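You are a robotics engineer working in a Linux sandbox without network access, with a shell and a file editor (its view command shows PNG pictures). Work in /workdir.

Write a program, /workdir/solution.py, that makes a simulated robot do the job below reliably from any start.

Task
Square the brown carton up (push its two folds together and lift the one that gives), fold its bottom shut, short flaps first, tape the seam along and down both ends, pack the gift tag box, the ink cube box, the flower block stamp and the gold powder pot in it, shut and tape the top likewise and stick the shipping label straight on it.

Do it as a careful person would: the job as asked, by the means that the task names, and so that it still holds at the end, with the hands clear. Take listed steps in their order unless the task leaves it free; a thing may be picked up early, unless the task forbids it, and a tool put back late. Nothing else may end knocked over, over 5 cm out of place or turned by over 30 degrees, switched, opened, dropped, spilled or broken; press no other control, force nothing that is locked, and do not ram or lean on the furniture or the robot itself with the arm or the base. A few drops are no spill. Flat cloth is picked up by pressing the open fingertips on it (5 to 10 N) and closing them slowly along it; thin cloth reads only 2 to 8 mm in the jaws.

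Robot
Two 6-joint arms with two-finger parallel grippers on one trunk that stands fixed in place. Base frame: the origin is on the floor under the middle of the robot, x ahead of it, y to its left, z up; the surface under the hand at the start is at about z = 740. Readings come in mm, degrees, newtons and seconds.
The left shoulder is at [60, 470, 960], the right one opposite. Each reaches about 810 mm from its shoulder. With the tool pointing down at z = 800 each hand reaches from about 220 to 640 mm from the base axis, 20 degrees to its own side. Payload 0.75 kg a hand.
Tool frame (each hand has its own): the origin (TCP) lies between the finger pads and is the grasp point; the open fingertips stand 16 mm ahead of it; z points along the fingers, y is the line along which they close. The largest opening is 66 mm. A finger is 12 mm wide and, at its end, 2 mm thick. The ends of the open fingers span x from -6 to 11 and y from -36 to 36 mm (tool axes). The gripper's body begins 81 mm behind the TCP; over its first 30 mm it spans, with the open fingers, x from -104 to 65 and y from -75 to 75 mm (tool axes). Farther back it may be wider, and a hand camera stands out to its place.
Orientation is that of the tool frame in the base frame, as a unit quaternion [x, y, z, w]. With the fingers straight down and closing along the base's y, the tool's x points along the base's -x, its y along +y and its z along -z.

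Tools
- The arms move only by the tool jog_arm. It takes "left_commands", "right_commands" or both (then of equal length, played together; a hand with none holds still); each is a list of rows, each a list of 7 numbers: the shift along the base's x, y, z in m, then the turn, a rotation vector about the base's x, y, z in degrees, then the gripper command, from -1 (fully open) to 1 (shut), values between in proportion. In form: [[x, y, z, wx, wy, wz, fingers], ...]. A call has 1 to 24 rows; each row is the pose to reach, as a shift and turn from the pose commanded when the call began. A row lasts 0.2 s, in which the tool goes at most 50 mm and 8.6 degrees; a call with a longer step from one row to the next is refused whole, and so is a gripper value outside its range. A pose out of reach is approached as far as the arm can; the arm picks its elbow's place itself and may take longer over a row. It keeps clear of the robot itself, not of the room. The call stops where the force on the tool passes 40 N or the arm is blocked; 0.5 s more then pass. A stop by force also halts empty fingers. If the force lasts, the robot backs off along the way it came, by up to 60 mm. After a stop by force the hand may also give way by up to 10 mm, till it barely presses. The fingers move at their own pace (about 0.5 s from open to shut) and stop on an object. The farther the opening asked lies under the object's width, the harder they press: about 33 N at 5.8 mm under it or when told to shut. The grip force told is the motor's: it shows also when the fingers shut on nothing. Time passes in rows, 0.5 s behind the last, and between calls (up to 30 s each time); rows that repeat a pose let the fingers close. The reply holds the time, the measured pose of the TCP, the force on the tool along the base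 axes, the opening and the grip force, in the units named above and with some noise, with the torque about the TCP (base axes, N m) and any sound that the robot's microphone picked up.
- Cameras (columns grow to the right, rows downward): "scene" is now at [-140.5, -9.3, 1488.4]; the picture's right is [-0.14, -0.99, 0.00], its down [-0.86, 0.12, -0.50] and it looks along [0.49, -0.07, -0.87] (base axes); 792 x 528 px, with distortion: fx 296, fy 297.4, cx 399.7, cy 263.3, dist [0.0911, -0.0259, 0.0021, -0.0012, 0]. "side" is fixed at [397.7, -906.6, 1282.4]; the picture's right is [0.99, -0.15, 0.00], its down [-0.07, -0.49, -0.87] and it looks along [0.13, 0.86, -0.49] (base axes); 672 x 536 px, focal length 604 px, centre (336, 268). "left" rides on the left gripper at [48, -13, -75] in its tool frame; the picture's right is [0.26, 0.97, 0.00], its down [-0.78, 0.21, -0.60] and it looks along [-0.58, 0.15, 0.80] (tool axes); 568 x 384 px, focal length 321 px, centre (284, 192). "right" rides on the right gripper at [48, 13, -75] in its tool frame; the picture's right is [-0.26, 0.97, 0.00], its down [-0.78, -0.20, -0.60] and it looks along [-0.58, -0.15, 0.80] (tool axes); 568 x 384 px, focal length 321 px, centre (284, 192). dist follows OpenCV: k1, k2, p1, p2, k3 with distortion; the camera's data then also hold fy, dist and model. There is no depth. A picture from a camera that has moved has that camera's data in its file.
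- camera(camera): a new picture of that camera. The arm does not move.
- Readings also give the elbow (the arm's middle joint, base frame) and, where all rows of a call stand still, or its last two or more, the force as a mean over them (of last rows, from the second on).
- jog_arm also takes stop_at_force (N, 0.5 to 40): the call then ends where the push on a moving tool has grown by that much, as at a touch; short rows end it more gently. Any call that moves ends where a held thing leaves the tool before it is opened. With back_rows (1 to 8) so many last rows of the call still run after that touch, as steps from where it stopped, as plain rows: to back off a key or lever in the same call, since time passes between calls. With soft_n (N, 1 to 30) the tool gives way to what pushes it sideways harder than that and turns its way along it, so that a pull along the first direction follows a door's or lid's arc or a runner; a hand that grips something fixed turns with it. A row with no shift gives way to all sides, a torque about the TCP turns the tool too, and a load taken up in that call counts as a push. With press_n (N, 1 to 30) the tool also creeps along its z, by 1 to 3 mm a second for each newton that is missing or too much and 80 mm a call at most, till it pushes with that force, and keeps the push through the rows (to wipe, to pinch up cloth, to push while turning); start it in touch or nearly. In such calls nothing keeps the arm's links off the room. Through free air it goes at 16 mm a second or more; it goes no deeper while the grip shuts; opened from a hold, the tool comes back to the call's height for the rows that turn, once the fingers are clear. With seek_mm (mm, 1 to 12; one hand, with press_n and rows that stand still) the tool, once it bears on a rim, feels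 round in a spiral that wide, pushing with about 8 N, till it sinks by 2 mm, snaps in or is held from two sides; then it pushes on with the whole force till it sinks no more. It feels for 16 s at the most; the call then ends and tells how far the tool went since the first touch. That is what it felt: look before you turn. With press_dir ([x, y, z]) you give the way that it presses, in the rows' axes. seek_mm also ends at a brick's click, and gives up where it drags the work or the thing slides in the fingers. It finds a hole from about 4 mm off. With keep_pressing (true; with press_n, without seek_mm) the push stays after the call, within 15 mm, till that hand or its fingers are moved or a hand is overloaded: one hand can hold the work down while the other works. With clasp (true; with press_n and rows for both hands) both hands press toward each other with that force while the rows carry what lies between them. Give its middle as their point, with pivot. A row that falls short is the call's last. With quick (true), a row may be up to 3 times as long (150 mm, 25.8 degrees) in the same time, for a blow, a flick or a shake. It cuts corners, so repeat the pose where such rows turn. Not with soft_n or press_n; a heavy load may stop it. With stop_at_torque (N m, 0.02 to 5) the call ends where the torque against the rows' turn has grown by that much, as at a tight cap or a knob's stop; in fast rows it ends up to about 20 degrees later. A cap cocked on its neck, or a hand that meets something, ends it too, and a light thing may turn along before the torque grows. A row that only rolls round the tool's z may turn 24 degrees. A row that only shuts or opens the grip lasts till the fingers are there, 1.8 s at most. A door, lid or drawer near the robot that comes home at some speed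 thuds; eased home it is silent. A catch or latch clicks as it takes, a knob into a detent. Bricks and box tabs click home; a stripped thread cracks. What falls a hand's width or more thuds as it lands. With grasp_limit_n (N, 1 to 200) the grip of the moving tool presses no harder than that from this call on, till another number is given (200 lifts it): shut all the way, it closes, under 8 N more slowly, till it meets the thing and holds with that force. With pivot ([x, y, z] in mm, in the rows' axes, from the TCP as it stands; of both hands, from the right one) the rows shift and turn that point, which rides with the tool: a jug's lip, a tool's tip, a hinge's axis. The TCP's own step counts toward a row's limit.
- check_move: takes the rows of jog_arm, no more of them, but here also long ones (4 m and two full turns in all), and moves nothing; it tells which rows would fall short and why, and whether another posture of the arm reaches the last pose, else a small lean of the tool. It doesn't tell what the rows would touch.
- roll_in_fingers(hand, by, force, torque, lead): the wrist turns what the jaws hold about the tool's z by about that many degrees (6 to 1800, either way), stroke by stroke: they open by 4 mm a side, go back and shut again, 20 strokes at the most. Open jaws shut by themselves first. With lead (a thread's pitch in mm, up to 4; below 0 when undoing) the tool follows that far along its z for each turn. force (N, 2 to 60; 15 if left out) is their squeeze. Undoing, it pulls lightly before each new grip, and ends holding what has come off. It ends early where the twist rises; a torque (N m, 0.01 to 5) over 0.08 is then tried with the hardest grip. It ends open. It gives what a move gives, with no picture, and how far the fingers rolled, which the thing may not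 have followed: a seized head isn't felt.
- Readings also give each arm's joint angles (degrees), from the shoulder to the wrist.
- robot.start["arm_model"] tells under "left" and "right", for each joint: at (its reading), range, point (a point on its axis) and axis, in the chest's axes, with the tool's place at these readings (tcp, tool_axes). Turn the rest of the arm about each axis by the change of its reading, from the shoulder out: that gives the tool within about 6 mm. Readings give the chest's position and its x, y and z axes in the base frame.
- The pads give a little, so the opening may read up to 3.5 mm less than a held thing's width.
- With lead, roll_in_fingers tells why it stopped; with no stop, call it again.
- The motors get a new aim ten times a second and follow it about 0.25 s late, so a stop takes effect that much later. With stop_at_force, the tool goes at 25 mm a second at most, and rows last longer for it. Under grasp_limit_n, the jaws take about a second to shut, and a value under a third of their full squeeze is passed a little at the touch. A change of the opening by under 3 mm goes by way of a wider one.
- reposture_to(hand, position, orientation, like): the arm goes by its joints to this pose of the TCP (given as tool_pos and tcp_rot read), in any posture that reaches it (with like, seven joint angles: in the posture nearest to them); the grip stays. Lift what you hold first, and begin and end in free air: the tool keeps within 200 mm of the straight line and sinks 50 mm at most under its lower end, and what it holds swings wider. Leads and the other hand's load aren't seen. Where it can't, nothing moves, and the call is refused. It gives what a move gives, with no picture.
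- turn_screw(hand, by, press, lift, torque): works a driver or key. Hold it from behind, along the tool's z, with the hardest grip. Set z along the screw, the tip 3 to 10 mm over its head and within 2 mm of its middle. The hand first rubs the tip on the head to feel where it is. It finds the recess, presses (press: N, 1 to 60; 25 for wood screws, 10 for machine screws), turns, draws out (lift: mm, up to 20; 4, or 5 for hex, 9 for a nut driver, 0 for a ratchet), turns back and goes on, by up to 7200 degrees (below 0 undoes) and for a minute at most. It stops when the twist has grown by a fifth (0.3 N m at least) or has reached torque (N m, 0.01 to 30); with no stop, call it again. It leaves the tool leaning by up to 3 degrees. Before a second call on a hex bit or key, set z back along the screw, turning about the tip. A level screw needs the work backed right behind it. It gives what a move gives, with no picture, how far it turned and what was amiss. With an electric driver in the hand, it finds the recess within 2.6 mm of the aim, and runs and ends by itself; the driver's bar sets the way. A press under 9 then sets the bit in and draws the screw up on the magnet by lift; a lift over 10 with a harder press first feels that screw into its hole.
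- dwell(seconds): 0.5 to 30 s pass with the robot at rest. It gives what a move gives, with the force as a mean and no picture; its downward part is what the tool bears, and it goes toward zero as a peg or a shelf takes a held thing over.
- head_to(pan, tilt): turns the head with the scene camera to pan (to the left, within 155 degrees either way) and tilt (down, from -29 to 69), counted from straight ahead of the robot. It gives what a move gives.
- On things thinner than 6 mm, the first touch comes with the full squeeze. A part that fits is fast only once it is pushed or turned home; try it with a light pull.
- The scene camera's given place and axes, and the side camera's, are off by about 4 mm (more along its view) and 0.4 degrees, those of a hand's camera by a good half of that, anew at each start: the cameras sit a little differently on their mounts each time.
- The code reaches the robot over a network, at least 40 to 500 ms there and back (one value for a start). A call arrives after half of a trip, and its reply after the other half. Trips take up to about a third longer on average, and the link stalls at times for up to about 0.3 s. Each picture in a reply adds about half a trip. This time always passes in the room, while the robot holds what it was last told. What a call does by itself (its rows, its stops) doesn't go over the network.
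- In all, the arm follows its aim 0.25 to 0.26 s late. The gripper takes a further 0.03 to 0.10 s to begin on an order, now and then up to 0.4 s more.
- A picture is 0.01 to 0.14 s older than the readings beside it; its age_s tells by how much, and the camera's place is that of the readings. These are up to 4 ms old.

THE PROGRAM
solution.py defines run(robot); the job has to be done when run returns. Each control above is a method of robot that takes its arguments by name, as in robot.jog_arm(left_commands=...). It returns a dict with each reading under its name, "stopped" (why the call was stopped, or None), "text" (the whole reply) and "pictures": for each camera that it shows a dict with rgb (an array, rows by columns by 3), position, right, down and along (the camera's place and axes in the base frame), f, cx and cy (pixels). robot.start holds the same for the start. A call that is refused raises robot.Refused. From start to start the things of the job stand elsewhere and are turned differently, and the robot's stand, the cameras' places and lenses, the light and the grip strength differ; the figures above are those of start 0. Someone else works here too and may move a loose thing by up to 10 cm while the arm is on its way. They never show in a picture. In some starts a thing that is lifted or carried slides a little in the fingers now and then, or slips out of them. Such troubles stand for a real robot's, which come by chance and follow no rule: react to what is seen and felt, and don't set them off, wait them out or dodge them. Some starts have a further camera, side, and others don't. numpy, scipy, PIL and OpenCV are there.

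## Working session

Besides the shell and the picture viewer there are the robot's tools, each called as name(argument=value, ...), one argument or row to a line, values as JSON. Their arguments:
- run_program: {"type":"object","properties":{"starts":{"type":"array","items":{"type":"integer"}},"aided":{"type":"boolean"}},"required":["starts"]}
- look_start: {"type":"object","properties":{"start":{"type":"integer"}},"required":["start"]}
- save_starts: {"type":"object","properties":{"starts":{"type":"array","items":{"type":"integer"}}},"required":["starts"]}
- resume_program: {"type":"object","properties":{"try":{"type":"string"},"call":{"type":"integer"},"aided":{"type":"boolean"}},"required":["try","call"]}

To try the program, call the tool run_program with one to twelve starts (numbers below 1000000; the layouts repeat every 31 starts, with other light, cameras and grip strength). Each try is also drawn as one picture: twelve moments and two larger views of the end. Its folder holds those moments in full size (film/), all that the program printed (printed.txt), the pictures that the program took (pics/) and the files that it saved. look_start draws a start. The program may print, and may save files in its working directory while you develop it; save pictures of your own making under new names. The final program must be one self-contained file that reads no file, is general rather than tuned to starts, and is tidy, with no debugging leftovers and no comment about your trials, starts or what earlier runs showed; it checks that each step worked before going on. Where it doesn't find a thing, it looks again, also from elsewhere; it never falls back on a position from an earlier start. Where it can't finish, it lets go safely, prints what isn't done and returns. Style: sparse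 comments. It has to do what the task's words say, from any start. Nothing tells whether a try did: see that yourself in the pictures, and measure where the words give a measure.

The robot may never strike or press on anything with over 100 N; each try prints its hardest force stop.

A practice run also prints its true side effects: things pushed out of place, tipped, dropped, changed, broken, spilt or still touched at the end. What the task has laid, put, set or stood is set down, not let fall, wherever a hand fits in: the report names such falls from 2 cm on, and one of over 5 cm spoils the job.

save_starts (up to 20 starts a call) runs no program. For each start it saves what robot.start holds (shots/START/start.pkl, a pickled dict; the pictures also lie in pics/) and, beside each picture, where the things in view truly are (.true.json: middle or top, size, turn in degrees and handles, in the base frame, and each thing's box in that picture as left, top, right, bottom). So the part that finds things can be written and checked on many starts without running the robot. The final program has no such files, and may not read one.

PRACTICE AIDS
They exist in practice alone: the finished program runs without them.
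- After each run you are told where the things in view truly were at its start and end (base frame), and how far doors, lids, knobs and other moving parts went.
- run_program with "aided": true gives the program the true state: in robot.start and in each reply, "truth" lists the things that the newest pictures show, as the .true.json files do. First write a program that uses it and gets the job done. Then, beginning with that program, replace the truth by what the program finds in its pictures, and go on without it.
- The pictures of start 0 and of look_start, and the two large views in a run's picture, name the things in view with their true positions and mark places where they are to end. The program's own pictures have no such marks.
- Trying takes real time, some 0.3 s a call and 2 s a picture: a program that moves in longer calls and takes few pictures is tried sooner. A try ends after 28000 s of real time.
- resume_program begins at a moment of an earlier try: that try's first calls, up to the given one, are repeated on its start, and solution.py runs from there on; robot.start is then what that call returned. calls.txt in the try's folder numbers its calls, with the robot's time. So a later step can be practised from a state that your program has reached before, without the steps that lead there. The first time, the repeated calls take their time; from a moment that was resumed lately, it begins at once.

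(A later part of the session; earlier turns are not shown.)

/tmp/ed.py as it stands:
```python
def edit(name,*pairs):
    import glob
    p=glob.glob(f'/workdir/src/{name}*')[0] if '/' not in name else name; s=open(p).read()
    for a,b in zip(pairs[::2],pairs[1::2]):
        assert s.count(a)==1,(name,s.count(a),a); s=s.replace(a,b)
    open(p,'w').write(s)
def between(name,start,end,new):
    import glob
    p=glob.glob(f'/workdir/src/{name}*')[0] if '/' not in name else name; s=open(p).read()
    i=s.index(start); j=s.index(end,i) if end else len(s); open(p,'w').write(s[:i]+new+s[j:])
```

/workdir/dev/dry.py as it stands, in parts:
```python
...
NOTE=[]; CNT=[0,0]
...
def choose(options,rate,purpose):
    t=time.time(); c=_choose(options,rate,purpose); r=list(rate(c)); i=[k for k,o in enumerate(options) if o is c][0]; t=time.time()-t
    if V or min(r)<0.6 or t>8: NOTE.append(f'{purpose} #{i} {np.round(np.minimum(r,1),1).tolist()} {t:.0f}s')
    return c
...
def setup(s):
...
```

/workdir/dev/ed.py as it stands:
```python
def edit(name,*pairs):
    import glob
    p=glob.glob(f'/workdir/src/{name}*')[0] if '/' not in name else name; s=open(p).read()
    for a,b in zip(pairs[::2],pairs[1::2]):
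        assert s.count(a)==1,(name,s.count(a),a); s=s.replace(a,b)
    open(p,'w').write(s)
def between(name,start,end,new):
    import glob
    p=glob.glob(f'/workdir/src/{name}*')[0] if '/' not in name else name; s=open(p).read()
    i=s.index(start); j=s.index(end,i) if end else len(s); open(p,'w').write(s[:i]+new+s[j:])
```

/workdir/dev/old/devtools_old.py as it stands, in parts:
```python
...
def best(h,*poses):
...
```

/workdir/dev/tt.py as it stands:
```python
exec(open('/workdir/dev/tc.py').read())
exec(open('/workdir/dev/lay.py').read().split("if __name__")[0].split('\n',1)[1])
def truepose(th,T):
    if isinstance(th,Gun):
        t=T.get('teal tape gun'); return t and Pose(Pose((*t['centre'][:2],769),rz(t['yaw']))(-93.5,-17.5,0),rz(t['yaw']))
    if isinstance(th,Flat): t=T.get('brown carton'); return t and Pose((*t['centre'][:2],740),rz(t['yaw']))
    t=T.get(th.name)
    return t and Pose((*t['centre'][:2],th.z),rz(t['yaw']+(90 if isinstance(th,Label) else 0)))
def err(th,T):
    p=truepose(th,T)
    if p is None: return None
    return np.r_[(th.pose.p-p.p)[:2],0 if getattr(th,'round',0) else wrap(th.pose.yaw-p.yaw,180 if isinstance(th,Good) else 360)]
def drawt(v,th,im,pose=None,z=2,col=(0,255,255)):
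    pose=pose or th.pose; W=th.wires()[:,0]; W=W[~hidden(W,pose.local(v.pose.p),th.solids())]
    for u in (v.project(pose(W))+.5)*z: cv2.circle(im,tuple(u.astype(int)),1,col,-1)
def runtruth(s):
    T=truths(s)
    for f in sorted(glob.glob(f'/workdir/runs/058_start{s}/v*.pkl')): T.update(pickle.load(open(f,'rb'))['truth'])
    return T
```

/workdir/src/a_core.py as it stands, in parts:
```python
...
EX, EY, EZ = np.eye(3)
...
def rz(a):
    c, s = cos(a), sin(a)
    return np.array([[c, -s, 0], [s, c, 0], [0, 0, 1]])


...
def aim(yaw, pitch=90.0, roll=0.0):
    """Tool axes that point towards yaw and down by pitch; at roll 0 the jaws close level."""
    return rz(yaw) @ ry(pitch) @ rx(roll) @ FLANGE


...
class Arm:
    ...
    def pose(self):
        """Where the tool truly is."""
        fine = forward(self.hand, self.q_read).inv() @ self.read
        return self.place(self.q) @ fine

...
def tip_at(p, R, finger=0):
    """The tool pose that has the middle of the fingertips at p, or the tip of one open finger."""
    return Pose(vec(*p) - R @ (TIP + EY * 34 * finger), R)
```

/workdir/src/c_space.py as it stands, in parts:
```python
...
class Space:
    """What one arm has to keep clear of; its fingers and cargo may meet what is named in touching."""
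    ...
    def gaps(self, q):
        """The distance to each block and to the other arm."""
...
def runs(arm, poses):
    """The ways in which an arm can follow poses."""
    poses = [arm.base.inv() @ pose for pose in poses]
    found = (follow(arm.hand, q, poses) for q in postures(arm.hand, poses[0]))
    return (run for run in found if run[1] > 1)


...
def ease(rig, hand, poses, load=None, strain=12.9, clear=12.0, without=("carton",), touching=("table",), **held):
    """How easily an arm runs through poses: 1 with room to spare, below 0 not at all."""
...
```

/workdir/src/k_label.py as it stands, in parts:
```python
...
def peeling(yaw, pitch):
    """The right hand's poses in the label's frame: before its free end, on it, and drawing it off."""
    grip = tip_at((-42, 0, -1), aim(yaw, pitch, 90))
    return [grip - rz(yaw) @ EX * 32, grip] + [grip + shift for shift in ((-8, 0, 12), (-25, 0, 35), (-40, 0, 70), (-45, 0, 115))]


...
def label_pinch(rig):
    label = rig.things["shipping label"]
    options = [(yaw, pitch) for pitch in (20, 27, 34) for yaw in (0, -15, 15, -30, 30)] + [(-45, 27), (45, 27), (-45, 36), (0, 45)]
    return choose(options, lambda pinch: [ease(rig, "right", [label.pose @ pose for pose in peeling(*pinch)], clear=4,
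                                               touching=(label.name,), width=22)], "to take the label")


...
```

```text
truly, at the start (base frame, mm): brown carton middle [468.0, 118.0, 742.0], turned -86.0 degrees; gift tag box middle [446.0, 394.0, 763.0], turned -89.0 degrees; brown carton inside top [429.0, 116.0, 818.0], turned -86.0 degrees; ink cube box middle [376.0, 392.0, 761.0], turned -89.0 degrees; flower block stamp middle [520.0, 396.0, 761.0], turned -89.0 degrees; gold powder pot middle [592.0, 397.0, 768.0], turned -89.0 degrees; shipping label middle [495.0, -401.0, 815.0], turned -108.0 degrees; order board middle [484.0, 395.0, 744.0], turned -89.0 degrees; brown carton back bottom flap middle [396.0, -37.0, 751.0], turned to 0.0 degrees (shut 90.0, open 0.0); brown carton right bottom flap middle [402.0, -67.0, 744.0], turned to -0.0 degrees (shut 90.0, open 0.0); brown carton front bottom flap middle [385.0, 112.0, 742.0], turned to 0.0 degrees (shut 90.0, open 0.0); brown carton left bottom flap middle [387.0, 143.0, 748.0], turned to 0.0 degrees (shut 90.0, open 0.0); brown carton left wall middle [466.0, 148.0, 748.0], turned to 2.0 degrees (shut 90.0, open 0.0); brown carton back wall middle [479.0, -31.0, 751.0], turned to 178.0 degrees (shut 90.0, open 0.0); brown carton left top flap middle [546.0, 154.0, 748.0], turned to 0.0 degrees (shut 90.0, open 0.0); brown carton front top flap middle [552.0, 124.0, 742.0], turned to 0.0 degrees (shut 90.0, open 0.0)
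truly, at the end (base frame, mm): brown carton middle [499.0, 37.0, 787.0], turned -69.0 degrees; gift tag box middle [423.0, 68.0, 762.0], turned -68.0 degrees; ink cube box middle [426.0, -46.0, 760.0], turned -69.0 degrees; flower block stamp middle [480.0, -14.0, 761.0], turned -159.0 degrees; gold powder pot middle [371.0, 36.0, 768.0], turned 119.0 degrees; shipping label middle [396.0, -1.0, 835.0], turned 23.0 degrees; label feeder middle [520.0, -409.0, 777.0], turned -108.0 degrees; order board middle [484.0, 395.0, 744.0], turned -89.0 degrees
truly, parts that move: brown carton back bottom flap turns from 90 (shut) to 0 (open) degrees: 0 at the start, -1.6 to 90.3 on the way, 90 at the end; brown carton right bottom flap turns from 90 (shut) to 0 (open) degrees: -0 at the start, -0 to 117.8 on the way, 89.7 at the end; brown carton front bottom flap turns from 90 (shut) to 0 (open) degrees: 0 at the start, -1.9 to 90.3 on the way, 90 at the end; brown carton left bottom flap turns from 90 (shut) to 0 (open) degrees: 0 at the start, -0.4 to 120.2 on the way, 89.7 at the end; brown carton left wall turns from 90 (shut) to 0 (open) degrees: 2 at the start, 2 to 135 on the way, 89.8 at the end; brown carton back wall turns from 90 (shut) to 0 (open) degrees: 178 at the start, 45 to 178 on the way, 90.2 at the end; brown carton left top flap turns from 90 (shut) to 0 (open) degrees: 0 at the start, -104.4 to 117.5 on the way, 89.9 at the end; brown carton front top flap turns from 90 (shut) to 0 (open) degrees: 0 at the start, -93.3 to 90.3 on the way, 90.2 at the end

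start 47: the program ran to its end; ended at 1337 s after 539 calls; force stops 0; side effects: none; picture: runs/071_start47/film.png
truly, at the start (base frame, mm): gift tag box middle [520.0, 401.0, 763.0], turned 14.0 degrees; brown carton inside top [465.0, 155.0, 818.0], turned -108.0 degrees; ink cube box middle [537.0, 333.0, 761.0], turned 14.0 degrees; flower block stamp middle [501.0, 473.0, 761.0], turned 14.0 degrees; gold powder pot middle [484.0, 543.0, 768.0], turned 14.0 degrees; shipping label middle [499.0, -412.0, 815.0], turned -83.0 degrees; order board middle [510.0, 438.0, 744.0], turned 14.0 degrees; brown carton back bottom flap middle [377.0, 27.0, 751.0], turned to 0.0 degrees (shut 90.0, open 0.0); brown carton right bottom flap middle [371.0, -3.0, 744.0], turned to -0.0 degrees (shut 90.0, open 0.0); brown carton left bottom flap middle [437.0, 197.0, 748.0], turned to 0.0 degrees (shut 90.0, open 0.0); brown carton back wall middle [456.0, 1.0, 751.0], turned to 178.0 degrees (shut 90.0, open 0.0); brown carton right wall middle [447.0, -28.0, 744.0], turned to 2.0 degrees (shut 90.0, open 0.0); brown carton front bottom flap middle [423.0, 169.0, 742.0], turned to 0.0 degrees (shut 90.0, open 0.0); brown carton left wall middle [512.0, 172.0, 748.0], turned to 2.0 degrees (shut 90.0, open 0.0); brown carton right top flap middle [523.0, -53.0, 744.0], turned to -0.0 degrees (shut 90.0, open 0.0); brown carton back top flap middle [536.0, -26.0, 751.0], turned to 0.0 degrees (shut 90.0, open 0.0)
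truly, at the end (base frame, mm): brown carton middle [499.0, 31.0, 787.0], turned -71.0 degrees; gift tag box middle [422.0, 67.0, 762.0], turned -69.0 degrees; brown carton inside top [427.0, 6.0, 748.0], turned -71.0 degrees; ink cube box middle [420.0, -46.0, 760.0], turned -71.0 degrees; flower block stamp middle [482.0, -21.0, 761.0], turned 17.0 degrees; gold powder pot middle [371.0, 33.0, 768.0], turned -163.0 degrees; shipping label middle [393.0, -1.0, 835.0], turned 20.0 degrees; label feeder middle [525.0, -408.0, 777.0], turned -83.0 degrees; order board middle [510.0, 438.0, 744.0], turned 14.0 degrees
truly, parts that move: brown carton back bottom flap turns from 90 (shut) to 0 (open) degrees: 0 at the start, -2.2 to 90.3 on the way, 90 at the end; brown carton right bottom flap turns from 90 (shut) to 0 (open) degrees: -0 at the start, -0.2 to 119.2 on the way, 89.7 at the end; brown carton left bottom flap turns from 90 (shut) to 0 (open) degrees: 0 at the start, -0.4 to 120.9 on the way, 89.7 at the end; brown carton back wall turns from 90 (shut) to 0 (open) degrees: 178 at the start, 45 to 178 on the way, 90.2 at the end; brown carton right wall turns from 90 (shut) to 0 (open) degrees: 2 at the start, 2 to 135 on the way, 89.8 at the end; brown carton front bottom flap turns from 90 (shut) to 0 (open) degrees: 0 at the start, -0.4 to 90.3 on the way, 90 at the end; brown carton left wall turns from 90 (shut) to 0 (open) degrees: 2 at the start, 2 to 92.1 on the way, 89.8 at the end; brown carton right top flap turns from 90 (shut) to 0 (open) degrees: -0 at the start, -106.8 to 121.3 on the way, 90 at the end
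```

```bash
cd /workdir; for d in runs/071_*; do echo "== $d"; grep -E "FAILED|GAVE|CRASH|REFUSED|DONE 14|reach|STOP" $d/log.txt | cut -c1-230; cat $d/printed.txt | head -3; done; cat dev/full.py
```

```text
== runs/071_start116
[474 1132s]   text: right hand out of reach, approached as far as the arm can: row 7 (row 7: the arm would meet the robot's body; short by 3.0 mm and 1.0 degrees)
[474 1132s] FAILED peel the label off a move fell short ['peel_label:2429', 'close_in:1499', 'travel:932', 'play:396'] le[ 1.6 -0.3 -0.1] F[-4  2  1] re[-0.2  0.2  0.2] F[1 2 2]
[480 1139s]   text: right hand out of reach, approached as far as the arm can: row 1 (row 1: the arm would meet the robot's body; short by 17.0 mm and 1.0 degrees)
[490 1170s]   text: right hand out of reach, approached as far as the arm can: row 22 (row 22: the arm would meet the robot's body; short by 4.0 mm and 3.0 degrees)
[490 1170s] FAILED peel the label off a move fell short ['peel_label:2429', 'close_in:1499', 'travel:932', 'play:396'] le[1.8 0.1 2.3] F[-1 -1  0] re[-0.4  0.3  0. ] F[ 1  1 22]
[505 1204s]   text: right hand out of reach, approached as far as the arm can: row 22 (row 22: the arm would meet the robot's body; short by 3.0 mm and 3.0 degrees)
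[505 1204s] FAILED peel the label off a move fell short ['peel_label:2429', 'close_in:1499', 'travel:932', 'play:396'] le[0.3 0.  1.8] F[2 1 0] re[-0.5  0.2  0.1] F[ 0  2 23]
[520 1238s]   text: right hand out of reach, approached as far as the arm can: row 22 (row 22: the arm would meet the robot's body; short by 4.0 mm and 3.0 degrees)
[520 1238s] FAILED peel the label off a move fell short ['peel_label:2429', 'close_in:1499', 'travel:932', 'play:396'] le[ 0.2 -0.1  0.9] F[1 0 0] re[-0.1  0.1  0.4] F[ 1  1 22]
[522 1238s] GAVE UP peel the label off
[529 1254s]   text: right hand out of reach, approached as far as the arm can: row 1 (row 1: the arm would meet the robot's body; short by 15.0 mm and 1.0 degrees)
== runs/071_start32
[204 507s] FAILED put the gun back a move was stopped: stopped in row 4 (right hand): the force on the tool passed its limit at 40 N (the readings are from after the stop); the commanded pose is now the measured one ['return_gun:2
[506 1187s] DONE 14 stick it on real 2212
== runs/071_start34
[514 1316s] DONE 14 stick it on real 2350
== runs/071_start36
[291 717s] FAILED pack the goods a move was stopped: stopped in row 6 (left hand): the held thing left the tool; the commanded pose is now the measured one ['pack_goods:2382', 'take_good:2326', 'go:399', 'move:361', 'play:392'] le
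[526 1208s] DONE 14 stick it on real 2196
== runs/071_start40
[503 1170s] DONE 14 stick it on real 2078
== runs/071_start42
[529 1174s] DONE 14 stick it on real 2152
== runs/071_start46
[267 618s] FAILED pack the goods the ink cube box was not gripped ['pack_goods:2382', 'take_good:2321', 'require:27'] le[-1.5 -0.2 -1.8] F[0 1 2] re[-3.1  0.8  0.3] F[2 0 0]
[503 1111s] DONE 14 stick it on real 2085
== runs/071_start47
[539 1335s] DONE 14 stick it on real 2353
== runs/071_start64
[501 1208s] DONE 14 stick it on real 2296
== runs/071_start66
[508 1160s] DONE 14 stick it on real 2142
== runs/071_start74
[285 691s] FAILED pack the goods a move was stopped: stopped in row 6 (left hand): the held thing left the tool; the commanded pose is now the measured one ['pack_goods:2382', 'take_good:2326', 'go:399', 'move:361', 'play:392'] le
[529 1221s] DONE 14 stick it on real 2254
== runs/071_start89
[312 772s] FAILED pack the goods a move was stopped: stopped in row 9 (left hand): the held thing left the tool; the commanded pose is now the measured one ['pack_goods:2383', 'stow:2348', 'travel:932', 'play:392'] le[ 0.  -0.1  0
[582 1318s] DONE 14 stick it on real 2517
FIRST,LAST=%FIRST%,%LAST%
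def state(rig):
    """belief against truth"""
    box=rig.things.get('carton'); T=DEV.truth
    if isinstance(box,Flat):
        t=T.get('brown carton'); th=[T[n]['now'] for n in ('left wall','right wall') if n in T]
        return f"flat {box.pose.p[:2]} y{box.pose.yaw:.0f} a{box.angle:.0f} true {t and (t['centre'],t['yaw'])} {th}"
    if box is None: return ''
    out=f"box {box.pose.p[:2].round()} y{box.pose.yaw:.0f} s{box.shear} {[int(box.flaps[n,1]) for n in (LEFT,RIGHT,FRONT,BACK)]}"
    if sum('flap' in k or 'wall' in k for k in T)>=3:
        B=truebox(); M=B.R.T@box.pose.R; flip=np.round(M)
        if abs(abs(np.linalg.det(flip))-1)<.1:
            fl=[]
            for n in (LEFT,RIGHT,FRONT,BACK):
                m=flip@vec(*n,1); k=f"{NAMES.get((round(m[0]),round(m[1])))} {'bottom' if m[2]>0 else 'top'} flap"; fl.append(int(T[k]['now']) if k in T else '?')
            th=[T[n]['now'] for n in ('left wall','right wall') if n in T]
            out+=f" err {box.pose.p-B.p} {turn_of(box.pose.R@(B.R@flip).T).round()} true {fl} th{round(th[0]) if th else '?'}"
        else: out+=f' LOST {B.p} {turn_of(B.R)}'
    return out
def caller():
    f=sys._getframe(2); return f'{f.f_code.co_name}:{f.f_lineno}'
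import sys
_track=track; _fit=Carton.fit
def _dfit(self,*a):
    r=_fit(self,*a); DEV.q=f'q{r[1]:.2f} n{r[2]:.0f}'; return r
Carton.fit=_dfit
def track(rig,*a,**k):
    before=rig.things['carton'].pose
    try: return _track(rig,*a,**k)
    finally:
        T=DEV.truth
        if SIDEPICS: side(rig); DEV.truth={**DEV.truth,**T}
        log(caller(),DEV.q,f"d{before.apart(rig.things['carton'].pose)[0]:.0f}",state(rig)); mark(rig)
def mark(rig):
    json.dump({'calls':DEV.calls,'t':DEV.t,'state':enc({'rig':rig,'next':DEV.step})},open(f'ck_t{DEV.calls}.json','w'))
def peek(rig,*a):
    side(rig); T=DEV.truth; rig.look('scene'); DEV.truth={**T,**DEV.truth}; log(*a,state(rig),er(rig,'left'),er(rig,'right'))
DEV.step=0
def prepare(rig): rig.heard=''
_ffind=Flat.find
def _dffind(self,views,*a):
    ok=_ffind(self,views,*a); 
    if DEV.rig.things.get('carton') is self:
        T=DEV.truth
        if SIDEPICS: side(DEV.rig); DEV.truth={**DEV.truth,**T}
        log(caller(),ok,self.fits,state(DEV.rig))
        if ok and 'genexpr' in caller(): mark(DEV.rig)
    return ok
Flat.find=_dffind
_tfind=Thing.find
def _dtfind(self,views,*a):
    before=self.pose; ok=_tfind(self,views,*a); t=DEV.truth.get({'tape gun':'teal tape gun'}.get(self.name,self.name))
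    if before is not None or not ok:
        log(caller(),self.name,ok,self.pose and (self.pose(93.5,17.5,0) if isinstance(self,Gun) else self.pose.p)[:2],self.pose and round(self.pose.yaw),before and f'd{before.apart(self.pose)[0]:.0f}','true',t and (t['centre'],t['yaw']))
    return ok
Thing.find=_dtfind
_choose=choose
def choose(options,rate,purpose):
    c=_choose(options,rate,purpose); r=min(rate(c))
    if r<0.8: log('choose',purpose,round(r,1))
    return c
SIDEPICS=%SIDE%
MAXC=%MAXC%
_mcall=Rig.call
class Enough(Exception): pass
def _gcall(self,name,**a):
    if DEV.calls>MAXC: raise Enough()
    return _mcall(self,name,**a)
Rig.call=_gcall
def logged(step,name):
    def f(rig):
        try: return step(rig)
        except (Failed,rig.robot.Refused) as e:
            log('FAILED',name,e,[f'{f.name}:{f.lineno}' for f in traceback.extract_tb(e.__traceback__)][1:],er(rig,'left'),er(rig,'right')); side(rig); rig.look('scene'); log(state(rig)); raise
    return f
recover=logged(recover,'recover')
_hold=check_hold
def check_hold(rig):
    h=rig['right'].hold; _hold(rig); d=h.inv()@rig['right'].hold; T=DEV.truth.get('teal tape gun'); G=rig['right'].pose@rig['right'].hold.inv()
    log('hold',d.p,turn_of(d.R),'tilt',np.degrees(np.arccos(G.R[2,2])).round(1),T and T['tilt'])
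_cover=tape_cover
def tape_cover(*a):
    c=_cover(*a); log('cover',c); return c
def run(robot):
    S=restore(robot); rig=DEV.rig=S['rig'] if S else Rig(robot); first=FIRST or (S['next'] if S else 0)
    if S: prepare(rig)
    for i in range(first,min(LAST+1,len(STEPS))):
        name,step=STEPS[i]; DEV.step=i
        try: attempt(rig,logged(step,name))
        except (Failed,robot.Refused) as e:
            log('GAVE UP',name); let_go(rig); side(rig); rig.look('scene'); log(state(rig)); return
        log('DONE',i,name,'real',round(time.time()-_T0)); json.dump({'calls':DEV.calls,'t':DEV.t,'state':enc({'rig':rig,'next':i+1})},open(f'ck_{i}.json','w'))
```

```bash
cd /workdir; sed -n '/DONE 12/,$p' runs/071_start116/log.txt | cut -c1-330 | head -40; grep -E "stopped|STOP" runs/071_start116/log.txt | cut -c1-260; cat dev/fp.py; cat dev/d5.py
```

```text
[472 1120s] DONE 12 bring the carton to the label real 2015
[474 1132s]   text: right hand out of reach, approached as far as the arm can: row 7 (row 7: the arm would meet the robot's body; short by 3.0 mm and 1.0 degrees)
[474 1132s] FAILED peel the label off a move fell short ['peel_label:2429', 'close_in:1499', 'travel:932', 'play:396'] le[ 1.6 -0.3 -0.1] F[-4  2  1] re[-0.2  0.2  0.2] F[1 2 2]
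[476 1132s] box [410.  29.] y-79 s0 [90, 90, 90, 90] err [ 5.4  0.4 -0.3] [ 0. -0.  0.] true [89, 89, 90, 90] th89
[480 1139s]   text: right hand out of reach, approached as far as the arm can: row 1 (row 1: the arm would meet the robot's body; short by 17.0 mm and 1.0 degrees)
[488 1156s] recover:2522 q0.40 n166 d7 box [407.  23.] y-78 s0 [90, 90, 90, 90]
[490 1170s]   text: right hand out of reach, approached as far as the arm can: row 22 (row 22: the arm would meet the robot's body; short by 4.0 mm and 3.0 degrees)
[490 1170s] FAILED peel the label off a move fell short ['peel_label:2429', 'close_in:1499', 'travel:932', 'play:396'] le[1.8 0.1 2.3] F[-1 -1  0] re[-0.4  0.3  0. ] F[ 1  1 22]
[492 1170s] box [407.  23.] y-78 s0 [90, 90, 90, 90] err [ 2.3 -5.9  0. ] [ 0. -0.  1.] true [89, 89, 90, 90] th89
[495 1176s]   text: stops so far: 1, the hardest at 47 N
[495 1176s]   text: stopped in row 1 (right hand): the force on the tool passed its limit at 47 N (the readings are from after the stop); the commanded pose is now the measured one
[496 1178s]   text: stops so far: 1, the hardest at 47 N
[497 1178s]   text: stops so far: 1, the hardest at 47 N
[498 1184s]   text: stops so far: 1, the hardest at 47 N
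[499 1189s]   text: stops so far: 1, the hardest at 47 N
[500 1190s]   text: stops so far: 1, the hardest at 47 N
[503 1190s] recover:2522 q0.41 n166 d8 box [406.  31.] y-78 s0 [90, 90, 90, 90]
[504 1199s]   text: stops so far: 1, the hardest at 47 N
[505 1204s]   text: right hand out of reach, approached as far as the arm can: row 22 (row 22: the arm would meet the robot's body; short by 3.0 mm and 3.0 degrees)
[505 1204s]   text: stops so far: 1, the hardest at 47 N
[505 1204s] FAILED peel the label off a move fell short ['peel_label:2429', 'close_in:1499', 'travel:932', 'play:396'] le[0.3 0.  1.8] F[2 1 0] re[-0.5  0.2  0.1] F[ 0  2 23]
[507 1204s] box [406.  31.] y-78 s0 [90, 90, 90, 90] err [1.4 2.4 0. ] [ 0. -0.  1.] true [89, 89, 90, 90] th89
[508 1206s]   text: stops so far: 1, the hardest at 47 N
[509 1209s]   text: stops so far: 1, the hardest at 47 N
[510 1210s]   text: stops so far: 2, the hardest at 47 N
[510 1210s]   text: stopped in row 1 (right hand): the force on the tool passed its limit at 46 N (the readings are from after the stop); the commanded pose is now the measured one
[511 1211s]   text: stops so far: 2, the hardest at 47 N
[512 1212s]   text: stops so far: 2, the hardest at 47 N
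[513 1218s]   text: stops so far: 2, the hardest at 47 N
[514 1223s]   text: stops so far: 2, the hardest at 47 N
[515 1224s]   text: stops so far: 2, the hardest at 47 N
[518 1224s] recover:2522 q0.41 n165 d9 box [408.  23.] y-79 s0 [90, 90, 90, 90]
[519 1233s]   text: stops so far: 2, the hardest at 47 N
[520 1238s]   text: right hand out of reach, approached as far as the arm can: row 22 (row 22: the arm would meet the robot's body; short by 4.0 mm and 3.0 degrees)
[520 1238s]   text: stops so far: 2, the hardest at 47 N
[520 1238s] FAILED peel the label off a move fell short ['peel_label:2429', 'close_in:1499', 'travel:932', 'play:396'] le[ 0.2 -0.1  0.9] F[1 0 0] re[-0.1  0.1  0.4] F[ 1  1 22]
[522 1238s] box [408.  23.] y-79 s0 [90, 90, 90, 90] err [ 2.8 -6.3  0. ] [ 0. -0.  0.] true [89, 89, 90, 90] th89
[522 1238s] GAVE UP peel the label off
[523 1240s]   text: stops so far: 2, the hardest at 47 N
[524 1242s]   text: stops so far: 2, the hardest at 47 N
[495 1176s]   text: stopped in row 1 (right hand): the force on the tool passed its limit at 47 N (the readings are from after the stop); the commanded pose is now the measured one
[510 1210s]   text: stopped in row 1 (right hand): the force on the tool passed its limit at 46 N (the readings are from after the stop); the commanded pose is now the measured one
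[535 1262s]   text: stopped in row 1 (right hand): the force on the tool passed its limit at 48 N (the readings are from after the stop); the commanded pose is now the measured one
# fp.py run:call ... -> crops of scene and side pictures round the carton
import os,sys
exec(open('/workdir/dev/tt.py').read())
ims=[];labs=[]
for a in sys.argv[1:]:
    r,c=a.split(':'); D=glob.glob(f'/workdir/runs/{r}')[0]; c=int(c)
    f=[f for f in sorted(glob.glob(D+'/v*_scene.pkl')) if int(f[-13:-10])>=c][0]; v=loadv(f); T=v.truth
    P=np.mean([t.get('centre',t.get('top')) for n,t in T.items() if 'flap' in n or 'wall' in n or n=='brown carton'] or [(430,0,800)],0)
    im=cv2.resize(v.rgb[:,:,::-1],None,fx=2.5,fy=2.5,interpolation=cv2.INTER_CUBIC); ims.append(crop(v,im,P,170,2.5)); labs.append(r[-4:]+' '+f[-13:-10])
    g=[f for f in sorted(glob.glob(D+'/v*_side.jpg')) if c<=int(f[-12:-9])<c+6]
    if g:
        im=cv2.imread(g[0]); s=Pose((397.7,-906.6,1282.4),np.array([[.99,-.15,0],[-.07,-.49,-.87],[.13,.86,-.49]]).T).local(P); u=(s[:2]/s[2]*604+(336,268)).astype(int)
        im=cv2.copyMakeBorder(im,140,140,140,140,0)[u[1]:u[1]+280,u[0]:u[0]+280]; ims.append(cv2.resize(im,(340,340),interpolation=cv2.INTER_CUBIC)); labs.append(g[0][-12:-9])
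mont.mont(ims,'/workdir/v/a.png',4,labels=labs)
import sys
src=open('/workdir/dev/dry.py').read().split('for s in starts:')[0]; exec(src)
rig=setup(28); rig.things={k:rig.things[k] for k in ('table','room','tape gun')}; rig.things['tape gun'].pose=Pose((400,-700,769),np.eye(3))
def show(f,z,yaws=(-90,-100,-110)):
    for x in range(480,339,-20):
        row=f'{x} '
        for yaw in yaws:
            for y in range(120,-61,-30):
                r=list(f(Pose((x,y,z),rz(yaw)))); i=int(np.argmin(r)); row+=' ++' if r[i]>=1 else f' {"abcdefghijk"[i]}{max(0,int(r[i]*10)) if r[i]>0 else "-"}'
            row+='  |'
        print(row)
if __name__=='__main__':
    show(lambda U: closing_ease(rig,U,-50),ON_END); print(); show(lambda U: closing_ease(rig,U,0),ON_FLAPS,(-80,-90,-100))
    U=Pose((402,54,ON_END),rz(-103))
    for p in SHORT_WAY+(OVERFOLDED,): print(p,[q.round() for q in postures('right',U@on_short('right',*p))])
    J=json.load(open('/workdir/runs/069_start38/ck_t402.json')); r=dec(J['state'])['rig']; a=r['right']; s=a.target
    print(a.goal, follow('right',a.goal,[a.base.inv()@p for p in (s,s.ahead(-50),s.ahead(-50)+EZ*30)]))
```

View /workdir/runs/071_start116/film.png

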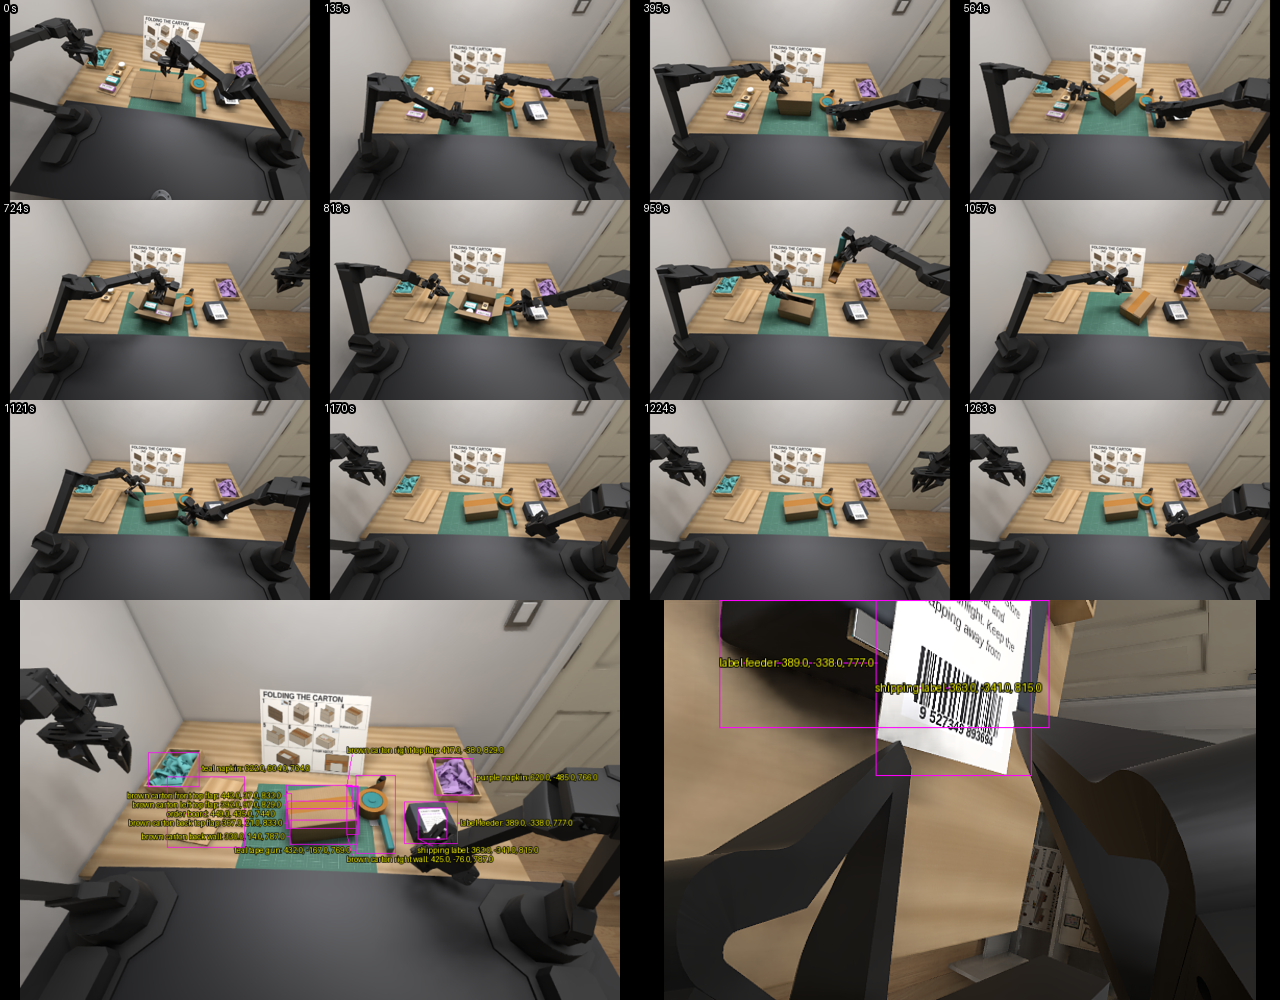

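```bash
cd /workdir; cat > dev/d14.py <<'EOF'
import sys
src=open('/workdir/dev/dry.py').read().split('for s in starts:')[0]; exec(src)
def peel(yaw,pitch,roll):
    grip = tip_at((-42, 0, -1), aim(yaw, pitch, roll))
    return [grip - rz(yaw) @ EX * 32, grip] + [grip + shift for shift in ((-8, 0, 12), (-25, 0, 35), (-40, 0, 70), (-45, 0, 115))]
for s in starts:
    rig=setup(s); L=rig.things['shipping label']; del rig.things['carton']; print(s,L.pose.p,round(L.pose.yaw))
    for roll in (90,-90):
      for pitch in (20,27,34,41,48,55):
        row=f'{roll} {pitch} '
        for yaw in range(-75,76,15):
            poses=[L.pose@p for p in peel(yaw,pitch,roll)]; best=None
            for tr,least in runs(rig['right'],poses):
                sp=Space(rig,'right',('carton',),(L.name,),False,width=22); g=np.array([sp.gaps(q) for q in tr]).min(0)
                r=(min(g.min(),least),g.min(),sp.names[g.argmin()][:2],least)
                if best is None or r>best: best=r
            row+=f' {best[1]:3.0f}{best[2]}/{best[3]:2.0f}' if best else '    --   '
        print(row)
EOF
python3 dev/d14.py 23 12; grep -n "^47[2-4] \|^49[0] " runs/071_start116/calls.txt | cut -c1-200
```

```text
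23 [ 363. -341.  815.] 7
90 20   -5ta/ 6  -4ro/31  -4ro/31 -20ro/25 -29ro/15 -34ro/ 5    --       --    -28ro/ 7  18ro/17  39ta/28
90 27   11ta/31  12ro/31  -3ro/23 -21ro/25 -30ro/15 -34ro/ 6    --       --    -20ro/ 8  19ro/18  49sh/28
90 34   27ta/32  26ro/31  -2ro/31 -21ro/25 -24ro/16 -24ro/ 8 -41ro/ 2 -32ro/ 4  -7ro/10  26ro/19  52sh/28
90 41   42ta/32  28ro/31   1ro/31  -9ro/26 -12ro/16 -10ro/ 9    --    -19ro/ 7   7ro/13  37ro/21  56sh/29
90 48   56ro/32  35ro/31  13ro/31   6ro/27  -1ro/19  -0ro/12    --     -9ro/ 5  21ro/17  50ro/23  60sh/30
90 55   66ta/31  46ro/27  28ro/31  14ro/29  13ro/22  16ro/16    --      8ro/ 9  33ro/19  61ro/26  66sh/30
-90 20   -5ta/27   9ro/31  -7ro/31 -19ro/25 -28ro/16 -29ro/ 6    --       --    -31ro/ 6 -31ro/16  -3ro/27
-90 27   11ta/31  16ro/16  -1ro/31 -20ro/26 -30ro/16 -30ro/ 7    --       --    -21ro/ 7 -27ro/17  -2ro/27
-90 34   27ta/32  26ro/31  -0ro/31 -20ro/26 -24ro/17 -24ro/ 9 -39ro/ 3 -33ro/ 4 -10ro/10 -19ro/18  -1ro/27
-90 41   42ta/32  30ro/31   3ro/31  -9ro/27  -9ro/17  -9ro/10 -31ro/ 2 -22ro/ 7   4ro/13  -9ro/18   2ro/28
-90 48   57ta/32  37ro/31  15ro/31   6ro/17   6ro/20   3ro/13    --    -12ro/ 1  17ro/16   2ro/ 5   5ro/29
-90 55   66sh/32  48ro/31  29ro/31  21ro/30  21ro/22  19ro/16    --      5ro/ 7  30ro/19  16ro/25  11ro/30
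12 [ 361. -404.  815.] 3
90 20   -5ta/30  -4ro/31 -14ro/27 -44ro/17 -48ro/ 6    --       --       --     -8ro/10  26ro/20  39ta/30
90 27   11ta/31  12ro/31 -13ro/24 -41ro/17 -40ro/ 7    --       --    -44ro/ 1  -7ro/11  29ro/20  47ro/30
90 34   27ta/31  20ro/31 -12ro/26 -38ro/17 -32ro/ 8    --       --    -36ro/ 4  -2ro/12  33ro/21  49ro/30
90 41   42ta/31  19ro/26 -11ro/26 -30ro/18 -22ro/ 8 -42ro/ 2    --    -26ro/ 7   4ro/14  38ro/22  51ro/30
90 48   47ro/31  17ro/31  -9ro/27 -23ro/19 -10ro/12 -28ro/ 6    --    -18ro/ 9  17ro/16  43ro/23  54ro/30
90 55   42ro/31  15ro/28  -7ro/13 -10ro/21   5ro/14 -11ro/10    --      1ro/13  26ro/19  49ro/25  57ro/30
-90 20   -5ta/30  12ta/31  -6ro/21 -17ro/18 -29ro/ 7    --       --       --    -40ro/ 9 -39ro/20  -7ro/29
-90 27   11ta/31  19ro/31   4ro/24 -18ro/17 -30ro/ 8    --       --       --    -37ro/10 -36ro/19 -10ro/23
-90 34   27ta/31  28ro/31   4ro/27 -18ro/18 -24ro/ 9 -45ro/ 1    --    -38ro/ 3 -36ro/11 -31ro/20 -10ro/29
-90 41   42ta/31  37ro/31   7ro/27  -9ro/19  -9ro/11 -39ro/ 3    --    -30ro/ 6 -29ro/13 -25ro/21  -7ro/29
-90 48   57ta/31  43ro/31  18ro/28   7ro/20   2ro/13 -27ro/ 6    --    -20ro/ 9 -18ro/16 -19ro/22  -3ro/29
-90 55   66sh/31  52ro/31  31ro/29  22ro/22  14ro/15 -10ro/10    --     -1ro/12  -3ro/18 -12ro/24   2ro/30
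472:472 1121.3 s camera
473:473 1129.9 s jog_arm
474:474 1132.1 s jog_arm
490:490 1169.9 s jog_arm
```

```bash
cd /workdir/dev; cat > e_tmp.py <<'EOF'
from ed import *
edit('k_','''    options = [(yaw, pitch) for pitch in (20, 27, 34) for yaw in (0, -15, 15, -30, 30)] + [(-45, 27), (45, 27), (-45, 36), (0, 45)]
    return choose(options, lambda pinch: [ease(rig, "right", [label.pose @ pose for pose in peeling(*pinch)], clear=4,
                                               touching=(label.name,), width=22)], "to take the label")
''','''    options = ([(yaw, pitch) for pitch in (20, 27, 34) for yaw in (0, -15, 15, -30, 30)]
               + [(-45, 27), (-45, 34), (-60, 27), (-60, 34), (45, 27), (0, 45)])
    return choose(options, lambda pinch: [ease(rig, "right", [label.pose @ pose for pose in peeling(*pinch)], clear=8,
                                               touching=(label.name,), width=22)], "to take the label")
''')
EOF
python3 e_tmp.py; cat > d15.py <<'EOF'
import sys
src=open('/workdir/dev/dry.py').read().split('for s in starts:')[0]; exec(src)
for s in starts:
    rig=setup(s); L=rig.things['shipping label']; del rig.things['carton']; NOTE.clear(); print(s,L.pose.p[:2],round(L.pose.yaw),label_pinch(rig),NOTE)
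EOF
python3 d15.py; cd ..; python3 dev/dry.py 12 23 3 5 10 17 26
```

```text
0 [ 464. -466.] -16 (0, 20) []
1 [ 450. -440.] -22 (0, 20) []
2 [ 565. -439.] -9 (0, 20) []
3 [ 362. -410.] 21 (30, 20) []
4 [ 464. -445.] 0 (-15, 20) []
5 [ 374. -347.] -5 (-45, 27) []
6 [ 464. -295.] 0 (0, 20) []
7 [ 491. -456.] 1 (0, 20) []
8 [ 420. -302.] -22 (15, 20) []
9 [ 446. -406.] 6 (-30, 20) []
10 [ 363. -406.] -9 (-45, 27) []
11 [ 455. -386.] -8 (0, 20) []
12 [ 361. -404.] 3 (-60, 27) []
13 [ 443. -380.] -5 (0, 20) []
fake gun
14 [ 463. -317.] 17 (-15, 20) []
15 [ 495. -401.] -18 (0, 20) []
16 [ 499. -412.] 8 (0, 20) []
17 [ 395. -353.] -22 (0, 27) []
18 [ 455. -444.] 10 (15, 20) []
19 [ 459. -313.] 28 (0, 20) []
20 [ 460. -382.] 24 (15, 20) []
21 [ 462. -297.] 15 (0, 20) []
22 [ 464. -395.] 0 (-15, 20) []
23 [ 363. -341.] 7 (-60, 27) []
24 [ 458. -474.] 1 (-30, 20) []
25 [ 421. -349.] 10 (-15, 27) []
26 [ 404. -452.] -21 (-30, 27) []
27 [ 454. -289.] -16 (0, 20) []
28 [ 464. -345.] 0 (0, 20) []
29 [ 516. -464.] -23 (0, 20) []
30 [ 395. -313.] -3 (-30, 27) []
12 mat [396.  16.] F [353. 133.] -103 [389, 3039] 17s
23 mat [396.  68.] F [427. 197.] -90 [391, 3062] 16s
3 mat [408.  16.] F [453.  85.] -179 [407, 3242] 19s
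    ease_creases:1646 r:tape gun -2
5 mat [400.  64.] F [414. 180.] -122 [394, 3123] 23s
    ease_creases:1646 r:tape gun -0
10 mat [400.   8.] F [373.1  81.1] -85 [391, 3086] 15s
17 mat [396.  60.] F [351. 160.] -79 [392, 3070] 24s
    to stand the carton up #0 [1.0, 1.0, 0.8, 1.0, 1.0, 1.0, 1.0, 1.0, 1.0, 1.0]
26 mat [400. -24.] F [312.5  56.9] -16 [403, 3183] 11s
```

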